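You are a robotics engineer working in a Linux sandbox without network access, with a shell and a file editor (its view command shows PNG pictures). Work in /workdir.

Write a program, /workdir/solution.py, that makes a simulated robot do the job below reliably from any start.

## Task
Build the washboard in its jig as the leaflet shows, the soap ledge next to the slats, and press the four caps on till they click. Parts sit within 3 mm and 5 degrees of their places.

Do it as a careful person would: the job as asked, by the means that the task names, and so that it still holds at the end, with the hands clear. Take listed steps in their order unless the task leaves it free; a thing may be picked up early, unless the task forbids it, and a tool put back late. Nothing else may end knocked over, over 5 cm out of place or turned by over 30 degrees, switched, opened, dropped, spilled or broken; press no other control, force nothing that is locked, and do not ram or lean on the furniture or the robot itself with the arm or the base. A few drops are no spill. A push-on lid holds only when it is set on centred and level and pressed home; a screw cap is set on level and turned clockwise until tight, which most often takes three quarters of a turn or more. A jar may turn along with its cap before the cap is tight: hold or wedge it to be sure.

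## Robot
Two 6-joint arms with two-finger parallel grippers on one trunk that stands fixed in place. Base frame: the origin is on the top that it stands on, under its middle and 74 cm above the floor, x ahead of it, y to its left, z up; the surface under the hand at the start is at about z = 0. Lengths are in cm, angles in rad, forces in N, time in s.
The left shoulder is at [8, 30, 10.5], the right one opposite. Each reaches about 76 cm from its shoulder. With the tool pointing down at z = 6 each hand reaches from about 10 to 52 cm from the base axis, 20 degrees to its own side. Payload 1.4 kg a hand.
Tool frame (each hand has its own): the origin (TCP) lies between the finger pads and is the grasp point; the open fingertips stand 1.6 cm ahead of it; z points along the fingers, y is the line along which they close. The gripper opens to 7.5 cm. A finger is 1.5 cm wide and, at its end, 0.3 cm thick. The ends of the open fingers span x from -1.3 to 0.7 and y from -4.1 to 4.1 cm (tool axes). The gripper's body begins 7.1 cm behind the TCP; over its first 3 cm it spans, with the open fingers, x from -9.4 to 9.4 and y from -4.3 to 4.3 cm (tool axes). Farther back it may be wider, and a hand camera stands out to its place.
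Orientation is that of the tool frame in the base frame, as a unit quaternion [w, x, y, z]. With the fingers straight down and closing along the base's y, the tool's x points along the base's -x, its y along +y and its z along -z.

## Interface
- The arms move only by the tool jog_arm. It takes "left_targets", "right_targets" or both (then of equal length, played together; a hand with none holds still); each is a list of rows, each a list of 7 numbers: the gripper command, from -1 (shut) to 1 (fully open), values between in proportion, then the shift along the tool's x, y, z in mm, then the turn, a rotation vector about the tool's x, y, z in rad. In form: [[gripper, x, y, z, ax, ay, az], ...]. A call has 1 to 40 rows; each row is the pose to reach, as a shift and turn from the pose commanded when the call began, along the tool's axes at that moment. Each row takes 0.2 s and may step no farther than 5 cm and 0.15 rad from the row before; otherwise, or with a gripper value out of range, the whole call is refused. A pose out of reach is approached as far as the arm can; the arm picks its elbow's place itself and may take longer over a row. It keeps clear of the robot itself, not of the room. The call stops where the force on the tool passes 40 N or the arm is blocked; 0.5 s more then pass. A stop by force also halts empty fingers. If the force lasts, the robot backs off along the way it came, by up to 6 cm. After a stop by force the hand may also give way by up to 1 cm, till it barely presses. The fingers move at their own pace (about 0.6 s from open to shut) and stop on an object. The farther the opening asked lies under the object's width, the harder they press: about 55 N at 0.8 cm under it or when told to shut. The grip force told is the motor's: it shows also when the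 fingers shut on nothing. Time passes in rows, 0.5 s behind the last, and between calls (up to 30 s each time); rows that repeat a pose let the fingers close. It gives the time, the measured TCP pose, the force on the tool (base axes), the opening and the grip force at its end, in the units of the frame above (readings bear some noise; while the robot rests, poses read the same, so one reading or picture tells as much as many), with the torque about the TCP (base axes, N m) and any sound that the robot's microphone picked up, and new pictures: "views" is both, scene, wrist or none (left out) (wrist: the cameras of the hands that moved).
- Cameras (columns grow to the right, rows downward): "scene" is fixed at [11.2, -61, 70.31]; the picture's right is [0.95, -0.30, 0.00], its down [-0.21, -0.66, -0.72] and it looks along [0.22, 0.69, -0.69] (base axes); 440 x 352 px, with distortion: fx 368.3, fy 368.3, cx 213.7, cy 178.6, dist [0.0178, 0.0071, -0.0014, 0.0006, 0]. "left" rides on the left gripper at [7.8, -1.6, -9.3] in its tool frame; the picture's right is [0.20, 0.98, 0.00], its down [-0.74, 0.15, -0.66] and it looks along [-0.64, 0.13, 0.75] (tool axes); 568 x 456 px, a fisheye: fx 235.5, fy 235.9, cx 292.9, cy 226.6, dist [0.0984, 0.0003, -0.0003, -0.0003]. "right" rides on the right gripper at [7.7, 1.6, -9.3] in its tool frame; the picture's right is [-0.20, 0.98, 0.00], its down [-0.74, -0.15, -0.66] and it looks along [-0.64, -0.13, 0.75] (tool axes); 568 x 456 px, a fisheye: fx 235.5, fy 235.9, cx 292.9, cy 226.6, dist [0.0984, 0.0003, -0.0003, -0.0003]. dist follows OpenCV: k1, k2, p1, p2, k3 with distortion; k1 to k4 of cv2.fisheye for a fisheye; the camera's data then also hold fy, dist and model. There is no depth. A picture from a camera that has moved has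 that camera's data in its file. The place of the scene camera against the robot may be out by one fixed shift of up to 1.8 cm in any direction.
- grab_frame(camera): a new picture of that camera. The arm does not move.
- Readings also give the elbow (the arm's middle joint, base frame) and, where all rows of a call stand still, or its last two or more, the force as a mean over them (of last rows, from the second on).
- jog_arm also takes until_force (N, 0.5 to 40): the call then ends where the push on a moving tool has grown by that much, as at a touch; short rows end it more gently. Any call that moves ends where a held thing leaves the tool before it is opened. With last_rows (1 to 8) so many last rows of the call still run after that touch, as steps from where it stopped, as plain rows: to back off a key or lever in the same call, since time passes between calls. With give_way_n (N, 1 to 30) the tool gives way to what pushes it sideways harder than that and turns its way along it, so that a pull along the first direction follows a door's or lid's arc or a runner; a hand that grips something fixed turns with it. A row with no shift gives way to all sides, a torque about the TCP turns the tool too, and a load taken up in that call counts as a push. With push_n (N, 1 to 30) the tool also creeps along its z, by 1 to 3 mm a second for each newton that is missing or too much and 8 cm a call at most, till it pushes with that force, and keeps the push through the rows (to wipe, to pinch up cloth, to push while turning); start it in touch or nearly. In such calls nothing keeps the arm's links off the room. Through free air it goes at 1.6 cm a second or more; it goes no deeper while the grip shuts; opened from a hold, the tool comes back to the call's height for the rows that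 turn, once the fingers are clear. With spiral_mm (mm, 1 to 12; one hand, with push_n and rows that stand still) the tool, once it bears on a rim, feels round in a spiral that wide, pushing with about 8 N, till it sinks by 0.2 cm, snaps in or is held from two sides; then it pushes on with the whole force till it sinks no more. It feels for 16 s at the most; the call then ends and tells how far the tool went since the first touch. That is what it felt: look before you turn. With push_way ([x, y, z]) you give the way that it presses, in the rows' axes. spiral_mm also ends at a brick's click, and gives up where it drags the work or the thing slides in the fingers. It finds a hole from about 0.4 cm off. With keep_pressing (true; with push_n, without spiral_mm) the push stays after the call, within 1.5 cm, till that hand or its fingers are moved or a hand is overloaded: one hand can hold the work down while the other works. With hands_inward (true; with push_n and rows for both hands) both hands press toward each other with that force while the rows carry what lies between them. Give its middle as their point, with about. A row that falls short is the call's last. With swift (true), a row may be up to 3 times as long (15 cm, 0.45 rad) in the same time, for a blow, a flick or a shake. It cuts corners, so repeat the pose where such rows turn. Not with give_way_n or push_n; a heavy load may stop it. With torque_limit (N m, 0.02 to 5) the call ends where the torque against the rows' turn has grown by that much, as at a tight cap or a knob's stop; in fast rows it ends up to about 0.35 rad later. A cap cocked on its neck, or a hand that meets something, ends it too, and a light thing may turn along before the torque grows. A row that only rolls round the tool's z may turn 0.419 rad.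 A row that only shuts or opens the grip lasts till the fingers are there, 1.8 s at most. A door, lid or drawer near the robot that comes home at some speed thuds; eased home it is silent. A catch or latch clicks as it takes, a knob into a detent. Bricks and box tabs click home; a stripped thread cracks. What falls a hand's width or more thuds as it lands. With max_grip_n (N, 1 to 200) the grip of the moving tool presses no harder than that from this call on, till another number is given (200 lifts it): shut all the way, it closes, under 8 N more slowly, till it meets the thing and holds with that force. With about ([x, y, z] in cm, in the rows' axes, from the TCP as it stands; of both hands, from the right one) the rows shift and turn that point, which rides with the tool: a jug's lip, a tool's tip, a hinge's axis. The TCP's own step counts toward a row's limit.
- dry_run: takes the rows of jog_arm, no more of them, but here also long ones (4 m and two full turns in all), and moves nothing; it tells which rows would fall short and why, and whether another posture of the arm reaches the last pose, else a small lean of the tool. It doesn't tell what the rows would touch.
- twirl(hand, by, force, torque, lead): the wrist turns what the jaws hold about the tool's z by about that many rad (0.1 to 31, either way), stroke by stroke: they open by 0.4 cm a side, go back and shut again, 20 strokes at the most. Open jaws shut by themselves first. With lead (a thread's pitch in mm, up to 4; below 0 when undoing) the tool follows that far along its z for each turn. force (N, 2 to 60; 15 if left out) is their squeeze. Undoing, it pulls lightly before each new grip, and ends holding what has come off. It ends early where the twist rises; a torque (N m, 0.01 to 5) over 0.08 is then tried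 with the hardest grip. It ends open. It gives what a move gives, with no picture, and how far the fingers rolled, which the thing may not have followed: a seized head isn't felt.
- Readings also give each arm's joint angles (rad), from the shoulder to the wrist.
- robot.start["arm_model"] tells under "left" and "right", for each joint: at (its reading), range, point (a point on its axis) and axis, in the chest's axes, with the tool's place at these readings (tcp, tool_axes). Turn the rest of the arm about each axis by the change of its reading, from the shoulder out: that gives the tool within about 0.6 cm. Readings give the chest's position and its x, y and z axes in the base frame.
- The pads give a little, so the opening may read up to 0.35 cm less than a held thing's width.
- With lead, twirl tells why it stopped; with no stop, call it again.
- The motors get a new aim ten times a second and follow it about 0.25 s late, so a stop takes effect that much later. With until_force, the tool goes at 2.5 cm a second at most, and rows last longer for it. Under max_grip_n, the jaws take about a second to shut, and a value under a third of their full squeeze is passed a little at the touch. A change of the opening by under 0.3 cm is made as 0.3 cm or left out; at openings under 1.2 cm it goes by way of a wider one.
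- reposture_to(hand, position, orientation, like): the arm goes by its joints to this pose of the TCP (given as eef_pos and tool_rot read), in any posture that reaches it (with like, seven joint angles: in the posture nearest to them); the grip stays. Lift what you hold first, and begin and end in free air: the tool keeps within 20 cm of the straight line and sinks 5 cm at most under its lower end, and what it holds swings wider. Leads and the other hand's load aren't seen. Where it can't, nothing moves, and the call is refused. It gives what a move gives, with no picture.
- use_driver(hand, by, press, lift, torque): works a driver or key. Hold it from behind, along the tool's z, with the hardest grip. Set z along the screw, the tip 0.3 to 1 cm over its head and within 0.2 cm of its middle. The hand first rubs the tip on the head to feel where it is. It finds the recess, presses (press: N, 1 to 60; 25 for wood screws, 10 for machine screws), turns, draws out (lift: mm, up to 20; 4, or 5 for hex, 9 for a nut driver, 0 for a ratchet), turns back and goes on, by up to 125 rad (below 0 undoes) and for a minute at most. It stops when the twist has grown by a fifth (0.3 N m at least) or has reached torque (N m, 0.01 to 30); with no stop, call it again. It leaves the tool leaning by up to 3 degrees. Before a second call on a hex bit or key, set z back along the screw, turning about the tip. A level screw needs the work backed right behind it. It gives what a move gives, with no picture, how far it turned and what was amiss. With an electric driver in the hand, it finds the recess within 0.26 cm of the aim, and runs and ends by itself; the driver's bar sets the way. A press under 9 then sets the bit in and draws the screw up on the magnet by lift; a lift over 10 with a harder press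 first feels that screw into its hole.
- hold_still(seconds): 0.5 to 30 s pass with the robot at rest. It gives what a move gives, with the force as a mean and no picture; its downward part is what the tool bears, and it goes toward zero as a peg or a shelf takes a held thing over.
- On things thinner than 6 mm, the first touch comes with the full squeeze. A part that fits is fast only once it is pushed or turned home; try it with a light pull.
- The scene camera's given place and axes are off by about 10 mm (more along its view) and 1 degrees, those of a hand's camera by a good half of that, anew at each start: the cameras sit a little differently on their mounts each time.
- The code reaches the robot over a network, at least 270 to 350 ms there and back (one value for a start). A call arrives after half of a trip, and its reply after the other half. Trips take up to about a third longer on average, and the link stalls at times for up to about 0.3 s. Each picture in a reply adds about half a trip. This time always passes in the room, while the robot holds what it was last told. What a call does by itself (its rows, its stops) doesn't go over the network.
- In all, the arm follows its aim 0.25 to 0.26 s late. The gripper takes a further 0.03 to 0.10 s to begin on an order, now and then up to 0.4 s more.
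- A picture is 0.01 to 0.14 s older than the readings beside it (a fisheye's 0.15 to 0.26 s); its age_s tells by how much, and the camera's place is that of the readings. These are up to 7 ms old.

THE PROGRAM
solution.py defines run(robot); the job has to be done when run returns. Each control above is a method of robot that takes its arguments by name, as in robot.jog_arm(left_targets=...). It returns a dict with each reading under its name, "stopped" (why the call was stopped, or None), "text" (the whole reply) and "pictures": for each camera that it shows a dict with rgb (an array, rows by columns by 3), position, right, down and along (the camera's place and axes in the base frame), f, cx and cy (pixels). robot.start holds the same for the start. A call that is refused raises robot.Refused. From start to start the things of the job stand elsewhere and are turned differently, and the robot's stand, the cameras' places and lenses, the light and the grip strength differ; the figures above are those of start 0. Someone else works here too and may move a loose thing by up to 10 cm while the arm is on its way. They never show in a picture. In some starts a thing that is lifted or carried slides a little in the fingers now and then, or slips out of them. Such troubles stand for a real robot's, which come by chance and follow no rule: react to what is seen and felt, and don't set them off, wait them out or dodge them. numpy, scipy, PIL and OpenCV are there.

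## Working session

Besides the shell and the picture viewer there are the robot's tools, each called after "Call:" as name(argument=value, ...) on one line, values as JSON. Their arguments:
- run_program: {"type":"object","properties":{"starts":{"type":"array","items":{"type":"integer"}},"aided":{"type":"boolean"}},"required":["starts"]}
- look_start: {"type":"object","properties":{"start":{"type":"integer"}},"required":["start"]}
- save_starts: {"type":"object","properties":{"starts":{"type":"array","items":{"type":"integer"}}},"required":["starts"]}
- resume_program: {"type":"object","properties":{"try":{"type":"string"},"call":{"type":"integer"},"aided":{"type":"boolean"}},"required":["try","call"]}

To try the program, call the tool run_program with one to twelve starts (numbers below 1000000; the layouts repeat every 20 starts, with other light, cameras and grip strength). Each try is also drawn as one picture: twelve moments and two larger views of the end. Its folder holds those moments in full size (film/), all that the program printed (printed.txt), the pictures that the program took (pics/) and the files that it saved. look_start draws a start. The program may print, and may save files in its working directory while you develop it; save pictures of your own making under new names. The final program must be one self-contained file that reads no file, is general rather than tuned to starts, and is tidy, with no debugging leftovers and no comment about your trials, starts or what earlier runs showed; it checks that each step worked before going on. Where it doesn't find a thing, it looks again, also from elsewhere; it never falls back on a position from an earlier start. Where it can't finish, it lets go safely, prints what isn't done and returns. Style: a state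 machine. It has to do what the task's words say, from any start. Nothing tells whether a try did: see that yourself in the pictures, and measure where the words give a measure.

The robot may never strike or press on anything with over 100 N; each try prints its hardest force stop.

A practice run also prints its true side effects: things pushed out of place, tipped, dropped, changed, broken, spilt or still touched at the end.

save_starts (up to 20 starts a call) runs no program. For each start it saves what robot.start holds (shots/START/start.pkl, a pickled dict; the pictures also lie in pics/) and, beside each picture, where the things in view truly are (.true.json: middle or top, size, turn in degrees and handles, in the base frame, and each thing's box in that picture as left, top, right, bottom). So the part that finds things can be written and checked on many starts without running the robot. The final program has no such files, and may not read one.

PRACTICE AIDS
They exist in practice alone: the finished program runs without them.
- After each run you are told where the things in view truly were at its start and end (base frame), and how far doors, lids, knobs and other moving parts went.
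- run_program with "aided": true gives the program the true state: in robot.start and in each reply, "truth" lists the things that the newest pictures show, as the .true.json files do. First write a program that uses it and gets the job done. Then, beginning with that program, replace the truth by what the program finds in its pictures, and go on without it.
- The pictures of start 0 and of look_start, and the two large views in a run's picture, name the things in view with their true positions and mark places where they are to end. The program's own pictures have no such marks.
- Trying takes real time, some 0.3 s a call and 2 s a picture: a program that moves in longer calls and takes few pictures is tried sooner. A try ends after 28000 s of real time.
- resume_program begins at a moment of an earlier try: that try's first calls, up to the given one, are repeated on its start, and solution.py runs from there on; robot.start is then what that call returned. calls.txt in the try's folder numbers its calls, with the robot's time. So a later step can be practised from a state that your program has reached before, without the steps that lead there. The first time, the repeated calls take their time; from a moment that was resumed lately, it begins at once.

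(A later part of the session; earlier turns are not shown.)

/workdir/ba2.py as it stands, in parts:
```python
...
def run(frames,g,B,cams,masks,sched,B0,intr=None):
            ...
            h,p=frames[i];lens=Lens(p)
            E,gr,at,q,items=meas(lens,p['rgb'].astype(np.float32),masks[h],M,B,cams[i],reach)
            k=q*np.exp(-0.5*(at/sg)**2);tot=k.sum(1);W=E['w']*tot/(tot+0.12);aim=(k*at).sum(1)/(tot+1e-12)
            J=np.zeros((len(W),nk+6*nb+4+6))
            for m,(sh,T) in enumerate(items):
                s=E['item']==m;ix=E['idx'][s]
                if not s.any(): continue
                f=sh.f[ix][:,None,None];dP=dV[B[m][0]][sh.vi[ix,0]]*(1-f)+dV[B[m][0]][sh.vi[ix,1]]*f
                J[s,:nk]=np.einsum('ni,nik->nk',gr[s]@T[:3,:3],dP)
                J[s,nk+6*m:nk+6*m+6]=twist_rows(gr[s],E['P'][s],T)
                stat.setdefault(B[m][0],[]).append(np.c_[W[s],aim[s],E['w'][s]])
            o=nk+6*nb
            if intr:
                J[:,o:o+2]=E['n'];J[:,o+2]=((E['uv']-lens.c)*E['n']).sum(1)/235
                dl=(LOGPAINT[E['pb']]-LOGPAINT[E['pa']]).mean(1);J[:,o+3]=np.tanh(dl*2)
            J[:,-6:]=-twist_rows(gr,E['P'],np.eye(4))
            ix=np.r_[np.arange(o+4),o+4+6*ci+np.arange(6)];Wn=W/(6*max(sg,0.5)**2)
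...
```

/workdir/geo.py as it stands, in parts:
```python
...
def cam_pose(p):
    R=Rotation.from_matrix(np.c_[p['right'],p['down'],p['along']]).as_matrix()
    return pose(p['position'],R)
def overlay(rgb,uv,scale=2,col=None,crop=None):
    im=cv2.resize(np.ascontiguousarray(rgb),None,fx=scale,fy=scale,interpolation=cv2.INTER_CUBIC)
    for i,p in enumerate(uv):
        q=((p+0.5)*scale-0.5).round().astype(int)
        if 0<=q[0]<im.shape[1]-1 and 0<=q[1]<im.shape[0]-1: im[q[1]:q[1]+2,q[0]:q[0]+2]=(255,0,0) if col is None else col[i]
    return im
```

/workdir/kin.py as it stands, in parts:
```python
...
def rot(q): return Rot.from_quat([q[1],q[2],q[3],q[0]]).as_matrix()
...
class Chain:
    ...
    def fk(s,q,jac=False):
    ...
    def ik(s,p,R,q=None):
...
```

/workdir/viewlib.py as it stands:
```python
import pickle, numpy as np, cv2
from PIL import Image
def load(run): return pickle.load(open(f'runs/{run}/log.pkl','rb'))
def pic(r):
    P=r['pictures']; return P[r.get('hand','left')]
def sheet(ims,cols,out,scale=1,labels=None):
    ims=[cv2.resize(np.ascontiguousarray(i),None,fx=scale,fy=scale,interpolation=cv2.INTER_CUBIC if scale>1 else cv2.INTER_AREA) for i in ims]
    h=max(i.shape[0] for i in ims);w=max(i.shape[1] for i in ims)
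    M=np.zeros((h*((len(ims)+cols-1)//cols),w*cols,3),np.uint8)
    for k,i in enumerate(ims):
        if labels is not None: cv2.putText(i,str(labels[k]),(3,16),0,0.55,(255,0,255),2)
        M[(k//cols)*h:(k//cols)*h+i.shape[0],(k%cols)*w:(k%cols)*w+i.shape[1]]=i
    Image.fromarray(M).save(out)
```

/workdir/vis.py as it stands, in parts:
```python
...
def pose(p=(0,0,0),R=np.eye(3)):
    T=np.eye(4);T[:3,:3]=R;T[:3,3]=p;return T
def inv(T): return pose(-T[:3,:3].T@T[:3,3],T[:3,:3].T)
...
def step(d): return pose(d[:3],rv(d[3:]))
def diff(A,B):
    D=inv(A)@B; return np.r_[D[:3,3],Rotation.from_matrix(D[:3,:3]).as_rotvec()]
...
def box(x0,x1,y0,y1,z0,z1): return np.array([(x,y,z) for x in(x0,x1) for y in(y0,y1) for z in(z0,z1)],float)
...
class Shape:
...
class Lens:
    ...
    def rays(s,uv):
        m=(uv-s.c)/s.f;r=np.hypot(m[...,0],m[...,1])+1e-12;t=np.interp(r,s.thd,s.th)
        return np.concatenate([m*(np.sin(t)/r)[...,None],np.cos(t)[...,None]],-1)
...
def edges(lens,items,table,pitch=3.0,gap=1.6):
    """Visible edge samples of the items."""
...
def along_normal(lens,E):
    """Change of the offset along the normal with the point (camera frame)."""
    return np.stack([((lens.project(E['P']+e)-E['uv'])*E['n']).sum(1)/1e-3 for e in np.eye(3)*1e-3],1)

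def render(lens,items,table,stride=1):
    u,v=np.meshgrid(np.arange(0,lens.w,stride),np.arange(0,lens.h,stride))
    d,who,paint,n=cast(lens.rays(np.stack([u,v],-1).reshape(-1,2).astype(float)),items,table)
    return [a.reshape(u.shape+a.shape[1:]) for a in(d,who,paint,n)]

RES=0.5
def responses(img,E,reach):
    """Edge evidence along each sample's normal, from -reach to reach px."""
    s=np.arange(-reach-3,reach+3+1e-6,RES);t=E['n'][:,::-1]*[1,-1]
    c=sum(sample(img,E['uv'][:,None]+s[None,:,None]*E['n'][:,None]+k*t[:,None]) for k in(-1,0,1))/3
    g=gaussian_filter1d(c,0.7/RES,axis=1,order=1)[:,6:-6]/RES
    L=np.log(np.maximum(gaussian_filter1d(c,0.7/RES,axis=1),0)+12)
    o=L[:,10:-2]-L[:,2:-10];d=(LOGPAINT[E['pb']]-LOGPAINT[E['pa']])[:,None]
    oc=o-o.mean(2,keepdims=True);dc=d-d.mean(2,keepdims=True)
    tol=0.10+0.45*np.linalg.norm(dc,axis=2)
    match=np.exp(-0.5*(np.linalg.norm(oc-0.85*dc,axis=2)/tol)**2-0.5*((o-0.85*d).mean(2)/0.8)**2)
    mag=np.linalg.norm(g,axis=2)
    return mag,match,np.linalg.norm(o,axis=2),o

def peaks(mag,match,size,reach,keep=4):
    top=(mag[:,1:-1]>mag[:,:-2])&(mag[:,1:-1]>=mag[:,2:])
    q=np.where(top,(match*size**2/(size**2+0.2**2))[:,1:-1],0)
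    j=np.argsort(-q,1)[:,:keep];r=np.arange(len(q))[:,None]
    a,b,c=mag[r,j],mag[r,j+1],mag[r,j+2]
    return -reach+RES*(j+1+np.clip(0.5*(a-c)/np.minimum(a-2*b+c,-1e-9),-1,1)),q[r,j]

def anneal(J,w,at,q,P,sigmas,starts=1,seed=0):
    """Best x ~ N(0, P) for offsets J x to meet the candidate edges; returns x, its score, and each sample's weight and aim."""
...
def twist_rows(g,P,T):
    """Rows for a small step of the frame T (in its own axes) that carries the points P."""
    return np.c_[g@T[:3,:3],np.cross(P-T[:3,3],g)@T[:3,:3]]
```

```bash
cd /workdir; cat > a1.py <<'E'
from kin import *
from viewlib import *
L=load('006_start1');s=L[0]
C={h:Chain(s['arm_model'][h],np.array(s['chest position'])) for h in('left','right')}
np.set_printoptions(suppress=True,linewidth=200)
q0=None
for i in range(26,65):
    r=L[i];c=C['left'];qc=c.ik(*r['cmd']['left'])[0]
    qm=c.ik(np.array(r['left_eef_pos']),rot(r['left_tool_rot']))[0];qr=np.array(r['left_joint angles'])[[0,1,3,4,5,6]]
    if q0 is None: q0=qc
    _,_,J,_=c.fk(qm,True);tau=J.T@np.r_[np.array(r['left_contact_force'])/100,r['left_wrist_torque']]
    print(i,'cmd',((qc-q0)*1000).round().astype(int),'meas',((qr-q0)*1000).round().astype(int),'err',((qr-qc)*1000).round().astype(int),'tau',tau.round(2))
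E
python3 a1.py; python3 - <<'E'
import sys; sys.path.insert(0,'/workdir')
from viewlib import *
L=load('006_start1')
def b(i): return (255*(pic(L[i])['rgb']/200).clip(0,1)**0.6).astype(np.uint8)[::-1,::-1]
I=[1,3,6,8,10,13];sheet([b(i) for i in I],3,'/workdir/v/a.png',1,labels=[(i,L[i][L[i]['hand']+'_width']) for i in I])
I=[i for i,r in enumerate(L) if r.get('tag')=='cross'];sheet([b(i) for i in I],3,'/workdir/v/b.png',1,labels=I)
E
```

```text
26 cmd [0 0 0 0 0 0] meas [ -3   2  -8   9  -7 -10] err [ -3   2  -8   9  -7 -10] tau [ 0.09 -0.67 -2.37 -2.   -0.07  0.17]
27 cmd [-1  2 -2  1  0 -1] meas [ -2   4  -8   9  -7 -10] err [-1  2 -6  8 -7 -9] tau [ 0.04  0.87  1.58  1.09  0.01 -0.16]
28 cmd [-2  3 -5  2 -1 -1] meas [-2  4 -8  7 -7 -8] err [-1  1 -4  5 -6 -6] tau [-0.5  -0.03 -0.18 -0.12  0.19 -0.06]
29 cmd [-2  5 -7  3 -1 -2] meas [ -3   4  -8   7  -7 -10] err [-1 -1 -1  5 -6 -7] tau [ 0.46  0.93  1.45  0.92 -0.11 -0.13]
30 cmd [ -3   6 -10   3  -1  -3] meas [ -3   4  -8   7  -7 -10] err [ 0 -3  1  4 -6 -7] tau [ 0.08  0.11  0.7   0.63 -0.04 -0.09]
31 cmd [ -5  10 -15   5  -2  -4] meas [ -3   4  -8   7  -7 -10] err [ 1 -6  6  2 -5 -5] tau [ 0.4   0.44  0.74  0.5  -0.13 -0.08]
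32 cmd [ -6  13 -20   7  -2  -6] meas [ -5   8 -13   7  -7 -10] err [ 1 -5  6  0 -5 -4] tau [ 0.22  0.76  1.06  0.64 -0.03 -0.06]
33 cmd [ -8  16 -25   9  -3  -7] meas [ -5   9 -22  10  -7 -10] err [ 3 -7  2  1 -4 -2] tau [ 0.29  1.57  3.06  2.13  0.01 -0.26]
34 cmd [ -6  13 -20   7  -2  -6] meas [ -5  11 -20   9  -7 -10] err [ 1 -2 -1  2 -5 -4] tau [-0.25  0.28  0.62  0.46  0.12 -0.12]
35 cmd [ -5  10 -15   5  -2  -4] meas [ -5  11 -20   9  -7 -10] err [-1  1 -6  4 -5 -5] tau [ 0.17 -0.04 -0.33 -0.29 -0.07  0.04]
36 cmd [ -4   8 -12   4  -1  -4] meas [ -5  11 -20   9  -7 -10] err [-1  3 -8  5 -5 -6] tau [ 0.31 -0.69 -0.7  -0.29 -0.18  0.08]
37 cmd [ -3   6 -10   3  -1  -3] meas [ -5  11 -20   9  -7 -10] err [ -2   4 -11   6  -6  -7] tau [-0.06 -0.44 -0.41 -0.15  0.    0.01]
38 cmd [-2  5 -7  3 -1 -2] meas [ -3   9 -17   9  -5  -8] err [ -1   4 -10   7  -4  -5] tau [-0.49 -0.4  -1.11 -0.88  0.15  0.02]
39 cmd [-2  3 -5  2 -1 -1] meas [ -2   9 -15   9  -5  -8] err [ -1   6 -11   7  -4  -6] tau [-0.64 -1.32 -3.21 -2.43  0.14  0.2 ]
40 cmd [-1  2 -2  1  0 -1] meas [ -3   9 -10   9  -7  -7] err [-2  7 -8  8 -7 -6] tau [ 0.1   0.77  0.76  0.32 -0.02 -0.02]
41 cmd [0 0 0 0 0 0] meas [-2  9 -6  5 -5 -7] err [-2  9 -6  5 -5 -7] tau [-0.45 -0.41 -1.07 -0.81  0.09  0.06]
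42 cmd [ 2 -3  5 -2  1  1] meas [ 0  6  1  3 -5 -5] err [-2  9 -4  5 -5 -6] tau [-0.28  1.05  2.27  1.64  0.16 -0.33]
43 cmd [ 3 -6 10 -3  1  3] meas [ 2  4  4  0 -5 -3] err [-1 10 -6  3 -6 -5] tau [-0.41 -1.02 -2.59 -1.95  0.03  0.16]
44 cmd [ 2 -3  5 -2  1  1] meas [ 0  4  4  0 -5 -5] err [-2  7 -1  2 -5 -6] tau [-0.1  -0.19 -0.98 -0.87 -0.    0.11]
45 cmd [0 0 0 0 0 0] meas [ 0  4  4  0 -5 -5] err [ 0  4  4  0 -5 -5] tau [ 0.04  0.78  1.02  0.54 -0.   -0.07]
46 cmd [-1 -1  2 -1  0 -1] meas [ 0  4  4  0 -5 -5] err [ 1  5  2  1 -4 -4] tau [ 0.19  0.03  0.22  0.18 -0.1  -0.  ]
47 cmd [-2 -3  4 -1 -1 -2] meas [-2  4  2  2 -5 -5] err [ 0  7 -3  3 -4 -3] tau [ 0.37  0.26  0.18  0.01 -0.14 -0.02]
48 cmd [-3 -4  6 -2 -1 -3] meas [-3  4  2  2 -7 -5] err [ 0  8 -5  4 -6 -2] tau [ 0.08 -0.12  0.35  0.46 -0.03 -0.03]
49 cmd [-4 -6  8 -3 -1 -3] meas [-3  4  2  2 -5 -5] err [ 0  9 -7  5 -4 -1] tau [-0.31  0.   -0.4  -0.4   0.1   0.05]
50 cmd [-5 -8 13 -4 -2 -5] meas [-3  1  4  2 -7 -5] err [ 2  9 -9  6 -5  1] tau [-0.29 -0.54 -1.46 -1.13  0.05  0.14]
51 cmd [ -7 -11  17  -5  -2  -7] meas [-3 -1  9  0 -7 -5] err [ 4 10 -8  6 -4  2] tau [ 0.   -0.45 -1.03 -0.75 -0.05  0.11]
52 cmd [ -9 -14  21  -7  -3  -8] meas [-7 -6 18 -4 -7 -7] err [ 2  8 -3  3 -4  2] tau [ 0.47  0.69  1.97  1.54 -0.16 -0.13]
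53 cmd [ -7 -11  17  -5  -2  -7] meas [-7 -6 15 -2 -5 -7] err [ 0  5 -2  4 -2  0] tau [ 0.3   0.94  1.37  0.81 -0.05 -0.08]
54 cmd [-5 -8 13 -4 -2 -5] meas [-5 -6 15 -4 -5 -7] err [ 0  2  2  0 -3 -1] tau [-0.3   0.1  -0.02 -0.06  0.08  0.01]
55 cmd [-4 -7 10 -3 -2 -4] meas [-5 -6 15 -4 -5 -7] err [-1  1  4 -1 -3 -2] tau [-0.12  0.1  -0.06 -0.11  0.06 -0.01]
56 cmd [-4 -6  8 -3 -1 -3] meas [-3 -6 15 -4 -5 -7] err [ 0 -1  6 -1 -4 -3] tau [-0.33  0.13  0.29  0.21  0.09 -0.06]
57 cmd [-3 -4  6 -2 -1 -3] meas [-3 -6 15 -4 -5 -7] err [ 0 -2  8 -2 -4 -4] tau [-0.15  0.38  0.66  0.44  0.04 -0.09]
58 cmd [-2 -3  4 -1 -1 -2] meas [-3 -6  6  0 -5 -7] err [-1 -3  1  1 -4 -5] tau [ 0.22  0.56  1.06  0.73 -0.04 -0.11]
59 cmd [-1 -1  2 -1  0 -1] meas [-3 -6  6  0 -5 -7] err [-2 -5  4  1 -4 -6] tau [ 0.06  0.52  0.91  0.61 -0.01 -0.06]
60 cmd [0 0 0 0 0 0] meas [-3 -6  6  0 -5 -7] err [-3 -6  6  0 -5 -7] tau [-0.15 -0.12  0.36  0.41  0.05 -0.07]
61 cmd [ 2  3 -4  1  1  2] meas [-2 -5  4  0 -5 -5] err [-4 -8  8 -1 -5 -6] tau [ 0.07  2.    3.74  2.49  0.1  -0.43]
62 cmd [ 4  6 -8  3  1  3] meas [ 2  1 -3  0 -5 -3] err [-2 -5  5 -3 -6 -6] tau [-0.06  0.18  0.84  0.71  0.01 -0.16]
63 cmd [ 2  3 -4  1  1  2] meas [ 0 -1 -3  0 -5 -5] err [-2 -4  1 -1 -5 -6] tau [-0.31 -0.28 -0.4  -0.22  0.06  0.07]
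64 cmd [0 0 0 0 0 0] meas [-2 -1 -1  0 -5 -3] err [-2 -1 -1  0 -5 -3] tau [-0.48 -0.4  -0.74 -0.5   0.15  0.03]
```

View /workdir/v/a.png

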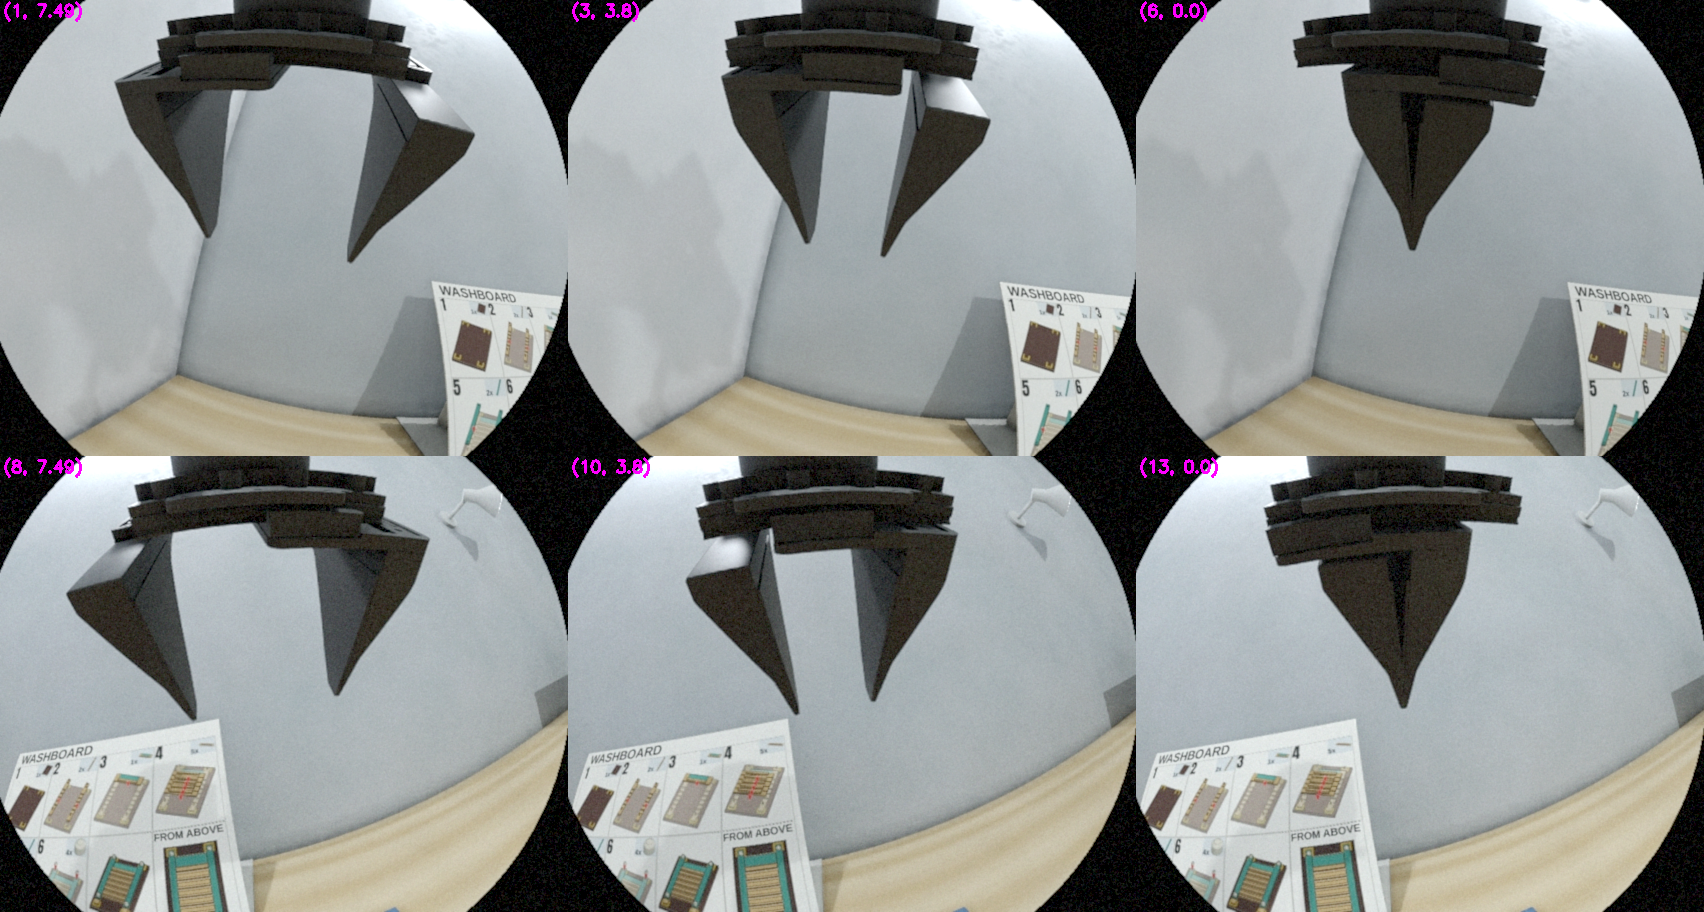

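View /workdir/v/b.png

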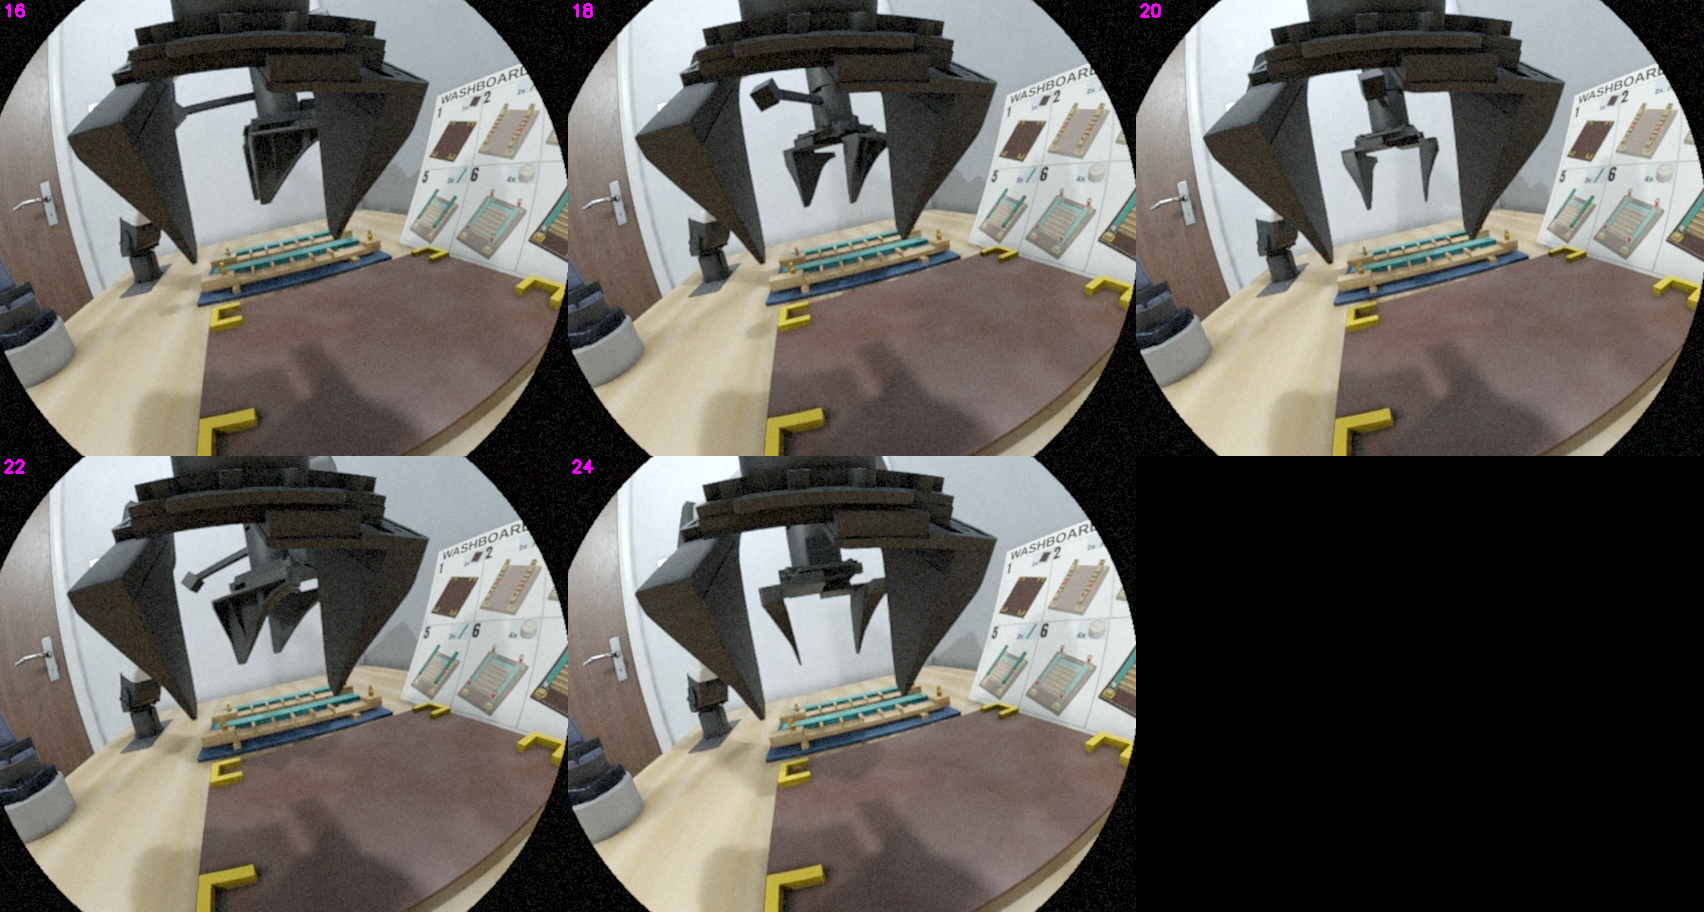

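```bash
cd /workdir; python3 - <<'E'
from viewlib import *
L=load('006_start1')
def b(i):
    im=(255*(pic(L[i])['rgb']/170).clip(0,1)**0.6).astype(np.uint8)[170:456,90:470]
    im=cv2.resize(im,None,fx=2.2,fy=2.2,interpolation=cv2.INTER_CUBIC)
    for u in range(100,470,20): cv2.line(im,(int((u-90+.5)*2.2),0),(int((u-90+.5)*2.2),6),(255,0,0)); cv2.putText(im,str(u),(int((u-90)*2.2)-12,18),0,.35,(255,0,0))
    for v in range(180,456,20): cv2.putText(im,'-'+str(v),(0,int((v-170+.5)*2.2)+3),0,.35,(255,0,0))
    return im
sheet([b(i) for i in (1,3,4,6)],2,'v/a.png')
print([L[i]['left_width'] for i in range(1,8)])
E
```

```text
[7.49, 5.59, 3.8, 1.9, 0.8, 0.0, 7.49]
```

View /workdir/v/a.png

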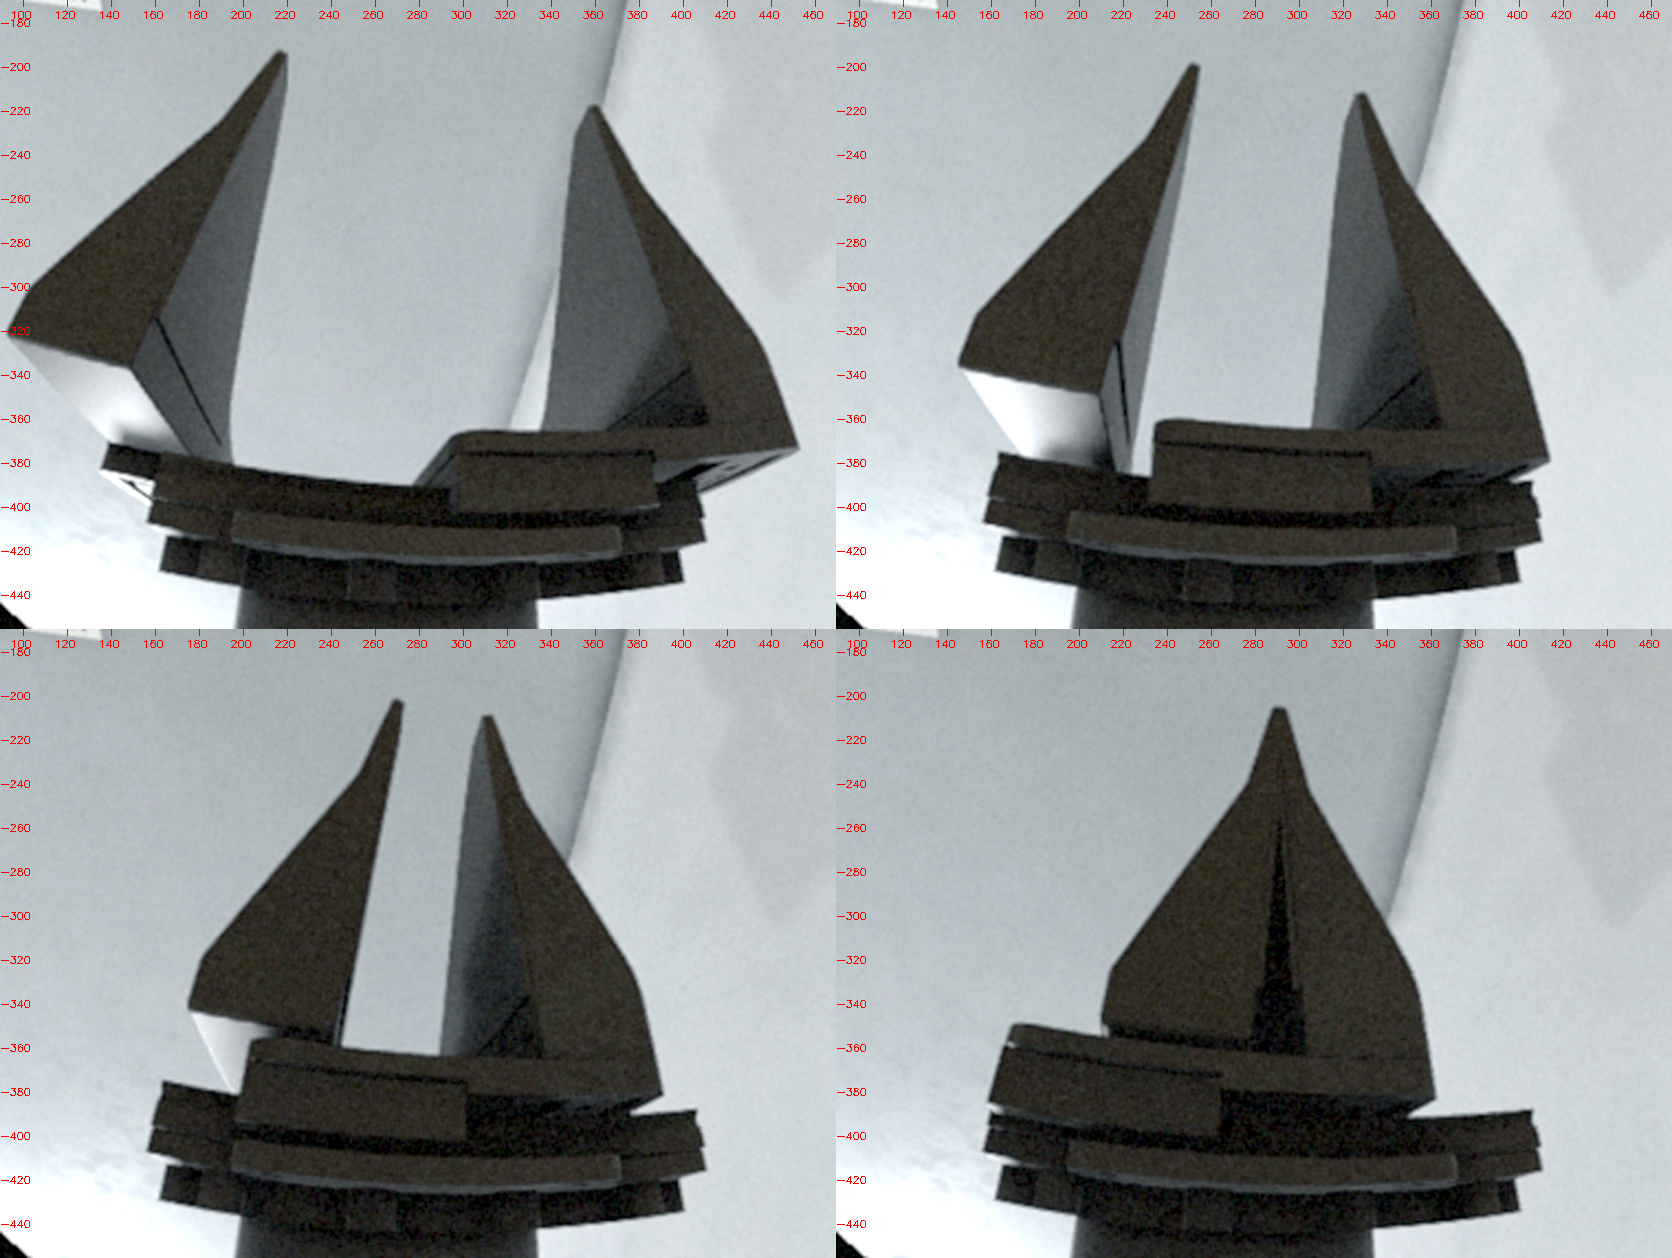

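```bash
cd /workdir; cat > a2.py <<'E'
from geo import *
from kin import rot
from viewlib import *
np.set_printoptions(suppress=True,precision=2,linewidth=200)
L=load('006_start1');p=pic(L[1]);lens=Lens(p)
X=inv(pose(L[1]['left_eef_pos'],rot(L[1]['left_tool_rot'])))@cam_pose(p);print(X)
p2=pic(L[8]);print(inv(pose(L[8]['right_eef_pos'],rot(L[8]['right_tool_rot'])))@cam_pose(p2))
W=[7.49,3.8,1.9,0];O=[(0,0),(836,0),(0,629),(836,629)]
def ray(k,q): return X[:3,:3]@lens.rays(np.array([(q[0]-O[k][0])/2.2-.5+90,(q[1]-O[k][1])/2.2-.5+170]))
def tri(s,Q):
    A=[];b=[]
    for k,q in enumerate(Q):
        d=ray(k,q);Pm=np.eye(3)-np.outer(d,d);A.append(Pm);b.append(Pm@(X[:3,3]-[0,s*W[k]/2,0]))
    return np.linalg.lstsq(np.vstack(A),np.concatenate(b),rcond=None)[0]
for n,s,Q in [('tip in',-1,[(286,53),(1199,67),(403,702),(1280,708)]),('tip out',-1,[(278,51),(1191,64),(394,699),(1273,707)]),('knee',-1,[(220,120),(1146,140),(361,770),(1249,781)]),('sh',-1,[(27,290),(976,315),(202,958),(1112,969)]),('base',-1,[(7,333),(958,364),(188,1007),(1101,1022)]),('basein',-1,[(132,367),(1099,394)]),
 ('tip in',1,[(590,106),(1357,93),(484,716),(1280,708)]),('tip out',1,[(599,106),(1365,94),(493,717),(1286,709)]),('knee',1,[(645,188),(1404,172),(524,797),(1310,793)]),('sh',1,[(763,350),(1519,352),(638,982),(1416,975)]),('base',1,[(799,448),(1550,460),(663,1094),(1436,1100)]),('fartip',1,[(575,135),(1344,120),(473,745)]),('far',1,[(546,410),(1313,410),(443,1036)]),('carr',1,[(455,435),(1156,421),(252,1041),(1012,1026)]),('carr2',1,[(655,503),(1372,510),(468,1140),(1221,1138)])]:
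    print(n,s,tri(s,Q))
E
python3 a2.py
```

```text
[[ 0.2  -0.74 -0.64  7.69]
 [ 0.98  0.15  0.13 -1.61]
 [ 0.   -0.66  0.75 -9.39]
 [ 0.    0.    0.    1.  ]]
[[-0.2  -0.74 -0.64  7.75]
 [ 0.98 -0.15 -0.13  1.65]
 [ 0.   -0.66  0.75 -9.34]
 [ 0.    0.    0.    1.  ]]
tip in -1 [ 0.64 -0.25  0.54]
tip out -1 [ 0.68 -0.44  0.51]
knee -1 [ 0.83 -0.9  -2.25]
sh -1 [ 0.86 -2.61 -6.36]
base -1 [ 0.79 -2.62 -7.06]
basein -1 [ 0.57 -0.73 -7.01]
tip in 1 [ 0.58 -0.21  0.6 ]
tip out 1 [ 0.74 -0.08  0.4 ]
knee 1 [ 0.81  0.38 -2.25]
sh 1 [ 0.56  2.05 -5.88]
base 1 [ 0.6   2.04 -7.77]
fartip 1 [-0.41 -0.24  0.65]
far 1 [-5.48  0.03 -4.82]
carr 1 [ 0.5  -3.74 -7.27]
carr2 1 [ 0.49 -0.86 -8.29]
```

```bash
cd /workdir; cat > bag.py <<'E'
from geo import *
from kin import rot
from viewlib import *
np.set_printoptions(suppress=True,precision=2,linewidth=200)
F0=dict(xn=.7,xn2=.7,zt=1.6,t0=.18,f0=-.35,zk=-1.2,tk=.65,fk=-2.9,ik=0.02,zs=-5.1,ts=2.3,fs=-5.5,i_s=.3,zb=-6.1,tb=2.35,i0=0.)
def finger(g,s):
    g=type('G',(),g)
    def lv(z,xn,xf,yi,yo,xo=None): return [(xn,s*yi,z),(xn,s*yo,z),(xf,s*yi,z),(xf if xo is None else xo,s*yo,z)]
    a=lv(g.zt,g.xn,g.f0,g.i0,g.t0);k=lv(g.zk,g.xn,g.fk,g.ik,g.tk);sh=lv(g.zs,g.xn,g.fs,g.i_s,g.ts);b=lv(g.zb,g.xn,g.fs,g.i_s,g.tb)
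    return [(np.array(a+k),'black',1),(np.array(k+sh),'black',1),(np.array(sh+b),'black',0)]
def palm(h):
    return [(box(-5.5,1.0,-4.6,4.6,-9.,-5.9),'black',0),(box(-5,0.9,-6.2,6.2,-6.9,-5.9),'black',0),(box(-3,3,-3.,3.,-16,-9),'black',0)]
frames=[]
L=load('006_start1')
for i in range(1,15):
    h=L[i]['hand'];frames.append((('a',h),h,L[i]))
for s in range(40):
    r=pickle.load(open(f'shots/{s}/start.pkl','rb'))
    for h in('left','right'): frames.append(((s,h),h,r))
X0={};X={}
for key,h,r in frames:
    X0[key]=inv(pose(r[h+'_eef_pos'],rot(r[h+'_tool_rot'])))@cam_pose(r['pictures'][h]);X[key]=X0[key].copy()
def meas(g,M,h,r,Xc,reach):
    p=r['pictures'][h];lens=Lens(p);w=r[h+'_width'];Xi=inv(Xc)
    items=[(M[s],Xi@pose((0,s*w/2,0))) for s in(-1,1)]+[(M[0],Xi)]
    E=edges(lens,items,None);ok=(E['wa']<0)|(E['wb']<0);E={k:v[ok] for k,v in E.items()}
    img=p['rgb'].astype(np.float32)
    mag,match,size,o=responses(img,E,reach)
    sgn=np.where(E['wa']<0,-1,1)[:,None];match=1/(1+np.exp(-(sgn*o.mean(2)-0.25)/0.08))
    at,q=peaks(mag,match,size,reach,4)
    return E,along_normal(lens,E),at,q,items
def model(g): return {-1:Shape(finger(g,-1)),1:Shape(finger(g,1)),0:Shape(palm(0))}
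g=dict(F0);M=model(g)
for key,h,r in frames:
    if key[0]=='a' and r[h+'_width']<7: continue
    for reach,sig,st,sc in[(30,[12,9,7,5,4,3,3,2,2],30,1),(10,[4,3,2,2,1.5,1.5],10,.3)]:
        E,gr,at,q,_=meas(g,M,h,r,X[key],reach)
        x,*_=anneal(-twist_rows(gr,E['P'],np.eye(4)),E['w'],at,q,np.diag(np.r_[[.5]*3,[.008]*3]**2)*sc**2,sig,st);X[key]=X[key]@step(x)
keys=list(g);nk=len(keys);ids=list(X);g0=dict(g)
for reach,sg in[(8,3),(8,3),(6,2),(6,2),(5,1.5),(4,1),(4,1),(3,.8),(3,.8),(3,.8)]:
    M=model(g);n=nk+6*len(ids);H=np.zeros((n,n));b=np.zeros(n);rs=[];ws=[]
    dV={s:np.stack([(np.vstack([p[0] for p in finger({**g,k:g[k]+1e-3},s)])-M[s].verts)/1e-3 for k in keys],2) for s in(-1,1)}
    for key,h,r in frames:
        E,gr,at,q,items=meas(g,M,h,r,X[key],reach)
        k=q*np.exp(-0.5*(at/sg)**2);tot=k.sum(1);W=tot/(tot+0.12);aim=(k*at).sum(1)/(tot+1e-12)
        J=np.zeros((len(W),nk+6))
        for m,s in enumerate((-1,1)):
            sh,T=items[m];sel=E['item']==m;ix=E['idx'][sel];f=sh.f[ix][:,None,None]
            J[sel,:nk]=np.einsum('ni,nik->nk',gr[sel]@T[:3,:3],dV[s][sh.vi[ix,0]]*(1-f)+dV[s][sh.vi[ix,1]]*f)
        J[:,nk:]=-twist_rows(gr,E['P'],np.eye(4));ix=np.r_[np.arange(nk),nk+6*ids.index(key)+np.arange(6)];Wn=W/(6*sg**2)
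        H[np.ix_(ix,ix)]+=(J.T*Wn)@J;b[ix]+=J.T@(Wn*aim);rs.append(aim);ws.append(W)
    pr=np.r_[[dict(xn=.001,zt=.001,i0=.02).get(k,.5) for k in keys],np.tile([.5,.5,.5,.01,.01,.01],len(ids))]
    x0=np.r_[[g0[k]-g[k] for k in keys],np.concatenate([diff(X[k],X0[k]) for k in ids])]
    x=np.linalg.solve(H+np.diag(pr**-2.),b+x0/pr**2)
    for j,k in enumerate(keys): g[k]+=x[j]
    for c,k in enumerate(ids): X[k]=X[k]@step(x[nk+6*c:][:6])
    rs=np.concatenate(rs);ws=np.concatenate(ws);print(sg,np.sqrt((ws*rs**2).sum()/ws.sum()),ws.mean())
print({k:round(float(v),3) for k,v in g.items()})
for h in('left','right'):
    D=np.array([np.r_[X[k][:3,3]-X0[k][:3,3],np.degrees(diff(X0[k],X[k])[3:])] for k in ids if k[1]==h]);print(h,'mean',D.mean(0),'sd',D.std(0),'max',np.abs(D).max(0),'start1',D[0],D[2])
pickle.dump((g,X),open('bag.pkl','wb'))
M=model(g);ims=[]
for i in(0,3,9,14,15,35):
    key,h,r=frames[i];E,gr,at,q,items=meas(g,M,h,r,X[key],3);tot=(q*np.exp(-0.5*(at/.7)**2)).sum(1)
    rgb=r['pictures'][h]['rgb'].copy();d,who,_,_=render(Lens(r['pictures'][h]),items,None);rgb[who>=0,2]+=50
    ims.append(overlay(rgb,E['uv'],1,[(0,255,0) if t>.12 else(255,0,0) for t in tot])[150:])
sheet(ims,3,'v/a.png')
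E
python3 bag.py
```

```text
3 0.8157266321131756 0.8799659677582854
3 0.7466540197976222 0.8817441543423157
2 0.5827298628452128 0.871235589115278
2 0.524975124711146 0.8723377428232347
1.5 0.42445701663247065 0.864470584544989
1 0.3423737113858179 0.8527527120452995
1 0.30111576537719387 0.8544711908818771
0.8 0.270556653990051 0.8480984199774663
0.8 0.2527835110582993 0.8477913507460071
0.8 0.24731194330444242 0.8472466794897787
{'xn': 0.7, 'xn2': 0.7, 'zt': 1.6, 't0': 0.26, 'f0': -0.511, 'zk': -1.094, 'tk': 0.739, 'fk': -2.843, 'ik': 0.074, 'zs': -4.702, 'ts': 2.239, 'fs': -6.095, 'i_s': 0.312, 'zb': -6.1, 'tb': 2.35, 'i0': -0.005}
left mean [0.02 0.1  0.16 0.01 0.09 0.04] sd [0.57 0.36 0.47 0.21 0.15 0.27] max [1.23 0.92 1.13 0.43 0.45 0.68] start1 [ 0.04  0.22  0.89  0.28  0.09 -0.24] [ 0.03  0.21  0.9   0.21  0.13 -0.22]
right mean [ 0.13 -0.02  0.12  0.07  0.1   0.02] sd [0.45 0.31 0.46 0.19 0.15 0.26] max [1.03 0.83 0.98 0.55 0.38 0.56] start1 [-0.05 -0.55  0.85  0.38 -0.11  0.18] [-0.05 -0.54  0.83  0.39 -0.01  0.28]
```

View /workdir/v/a.png

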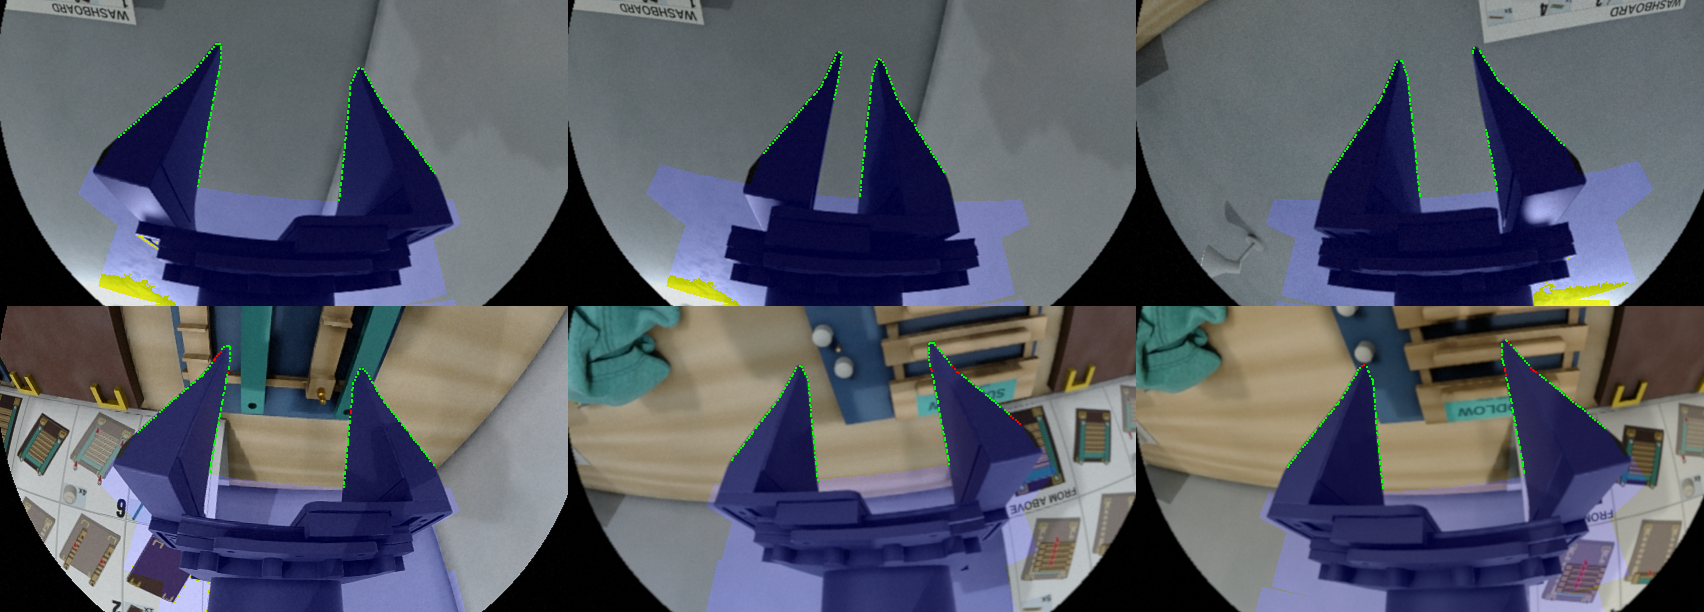

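```bash
cd /workdir
python3 - <<'E'
s=open('/workdir/vis.py').read()
s=s.replace("    g=gaussian_filter1d(c,0.7/RES,axis=1,order=1)[:,6:-6]/RES","    g=gaussian_filter1d(np.maximum(c,0)**GAMMA,0.7/RES,axis=1,order=1)[:,6:-6]/RES").replace("RES=0.5","RES=0.5\nGAMMA=1.0")
open('/workdir/vis.py','w').write(s)
E
cat > ba4.py <<'E'
from ba2 import *
import vis,copy
L=load('005_start1');frames={i:(L[i]['hand'],pic(L[i])) for i in range(1,len(L))}
for gam in (1.5,2.0):
    vis.GAMMA=gam
    g,B,cams,masks,B0=pickle.load(open('ba2.pkl','rb'))
    g.update(jh=1.8,ph=2.6,sb=.7,sh=1.55,sth=1.55,lh=.8,ch=.9)
    run(frames,g,B,cams,masks,[(3,.8),(3,.8),(3,.6),(3,.6),(3,.6)],B0,intr=True);print()
    pickle.dump((g,B,cams,masks,B0),open('ba3_%.1f.pkl'%gam,'wb'))
    print([ (b[0],b[1][2,3].round(2)) for b in B])
E
python3 ba4.py
```

```text
3 0.8 rms 0.503 w 0.575 intr [-0.81 -0.07 -0.13  0.03]
3 0.8 rms 0.605 w 0.562 intr [-0.69 -0.31 -0.12 -0.  ]
3 0.6 rms 0.598 w 0.493 intr [-0.59 -0.37 -0.13 -0.02]
3 0.6 rms 0.593 w 0.494 intr [-0.65 -0.42 -0.13 -0.03]
3 0.6 rms 0.618 w 0.479 intr [-0.64 -0.52 -0.13 -0.02]
jl=15.259(9) jw=10.476(7) jh=1.764(13) ph=2.603(13) py=7.290(6) pi=1.275(6) po=1.963(5) pe=14.083(12) pE=14.805(10) pa=11.647(10) sw=1.183(2) sl=14.003(10) sb=0.625(7) sh=1.488(9) sth=1.473(10) snear=-9.057(12) sfar=11.513(15) t0=-6.207(10) tp=3.006(2) tt=0.158(2) stn=-10.404(12) stf=12.816(16) r1=0.391(5) z1=2.452(17) r2=0.260(6) z2=3.255(15) cw=1.186(2) cl=12.799(10) ch=0.854(7) chx=11.615(11) chr=0.463(6) ll=8.495(7) lw=1.281(2) lh=0.702(6) rl=5.933(26) rw=0.581(6) rh=2.041(34) rr=0.422(52) lz=1.600(0) nw=2.709(9) n0=-2.540(22) n1=-1.480(39) nl=5.965(65) nh=2.061(53) nr=0.420(122) m0=-1.079(14) m1=2.605(72) ml=5.913(11) kr=0.901(6) kh=1.501(22) kc=0.419(33) kt=0.564(10) bh=0.692(14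) bx=14.990(10) by=10.495(9) brx=9.023(7) brw=0.463(3) bry=9.948(15) brh=1.530(14) ah=0.678(14) ax=15.012(12) ay=12.023(9) ar0=-4.300(8) ar1=10.330(10) arw=0.446(4) arx0=-14.294(20) arx1=15.176(40) apy=-9.800(300) apx=-11.000(300) apr=0.180(300) aph=1.100(300) arh=1.523(13)
stile 16895 sup 0.48 rms 0.62; strip 8767 sup 0.54 rms 0.59; slat 16973 sup 0.52 rms 0.61; name 3251 sup 0.55 rms 0.64; cap 1099 sup 0.51 rms 0.66; stile board 5785 sup 0.57 rms 0.67; jig 10517 sup 0.45 rms 0.61; slat board 6309 sup 0.54 rms 0.61; 
[('stile', np.float64(1.65)), ('strip', np.float64(1.58)), ('stile', np.float64(1.63)), ('strip', np.float64(1.56)), ('slat', np.float64(1.62)), ('slat', np.float64(1.6)), ('slat', np.float64(1.61)), ('slat', np.float64(1.6)), ('slat', np.float64(1.6)), ('name', np.float64(1.63)), ('cap', np.float64(1.59)), ('cap', np.float64(1.59)), ('cap', np.float64(1.59)), ('stile board', np.float64(-0.02)), ('jig', np.float64(-0.05)), ('slat board', np.float64(0.01))]
3 0.8 rms 0.538 w 0.567 intr [-0.88 -0.08 -0.08  0.14]
3 0.8 rms 0.634 w 0.552 intr [-0.73 -0.34 -0.1   0.1 ]
3 0.6 rms 0.625 w 0.477 intr [-0.62 -0.39 -0.11  0.07]
3 0.6 rms 0.616 w 0.48 intr [-0.7  -0.47 -0.1   0.07]
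3 0.6 rms 0.654 w 0.458 intr [-0.72 -0.54 -0.11  0.07]
jl=15.257(9) jw=10.464(7) jh=1.769(12) ph=2.619(13) py=7.284(6) pi=1.279(6) po=1.957(5) pe=14.091(12) pE=14.803(10) pa=11.652(10) sw=1.179(2) sl=14.004(10) sb=0.629(7) sh=1.488(9) sth=1.485(10) snear=-9.054(13) sfar=11.509(16) t0=-6.206(11) tp=3.004(2) tt=0.156(2) stn=-10.401(12) stf=12.816(16) r1=0.389(5) z1=2.460(17) r2=0.254(6) z2=3.252(16) cw=1.181(2) cl=12.794(10) ch=0.852(7) chx=11.611(11) chr=0.466(6) ll=8.489(7) lw=1.274(2) lh=0.708(6) rl=5.950(28) rw=0.584(6) rh=2.043(35) rr=0.443(55) lz=1.600(0) nw=2.691(8) n0=-2.543(22) n1=-1.491(39) nl=5.966(67) nh=2.061(56) nr=0.416(128) m0=-1.085(14) m1=2.630(31) ml=5.923(11) kr=0.903(6) kh=1.505(22) kc=0.423(34) kt=0.555(10) bh=0.699(13) bx=14.985(11) by=10.500(9) brx=9.017(7) brw=0.460(3) bry=9.956(15) brh=1.548(14) ah=0.684(14) ax=15.011(12) ay=12.012(9) ar0=-4.294(8) ar1=10.337(10) arw=0.444(4) arx0=-14.295(21) arx1=15.188(42) apy=-9.800(300) apx=-11.000(300) apr=0.180(300) aph=1.100(300) arh=1.541(13)
stile 16817 sup 0.46 rms 0.65; strip 8783 sup 0.51 rms 0.63; slat 16727 sup 0.49 rms 0.65; name 3540 sup 0.56 rms 0.63; cap 1108 sup 0.48 rms 0.69; stile board 5797 sup 0.54 rms 0.72; jig 10705 sup 0.43 rms 0.65; slat board 6322 sup 0.52 rms 0.66; 
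[('stile', np.float64(1.66)), ('strip', np.float64(1.59)), ('stile', np.float64(1.63)), ('strip', np.float64(1.57)), ('slat', np.float64(1.62)), ('slat', np.float64(1.6)), ('slat', np.float64(1.6)), ('slat', np.float64(1.6)), ('slat', np.float64(1.6)), ('name', np.float64(1.63)), ('cap', np.float64(1.59)), ('cap', np.float64(1.59)), ('cap', np.float64(1.59)), ('stile board', np.float64(-0.03)), ('jig', np.float64(-0.05)), ('slat board', np.float64(0.0))]
```

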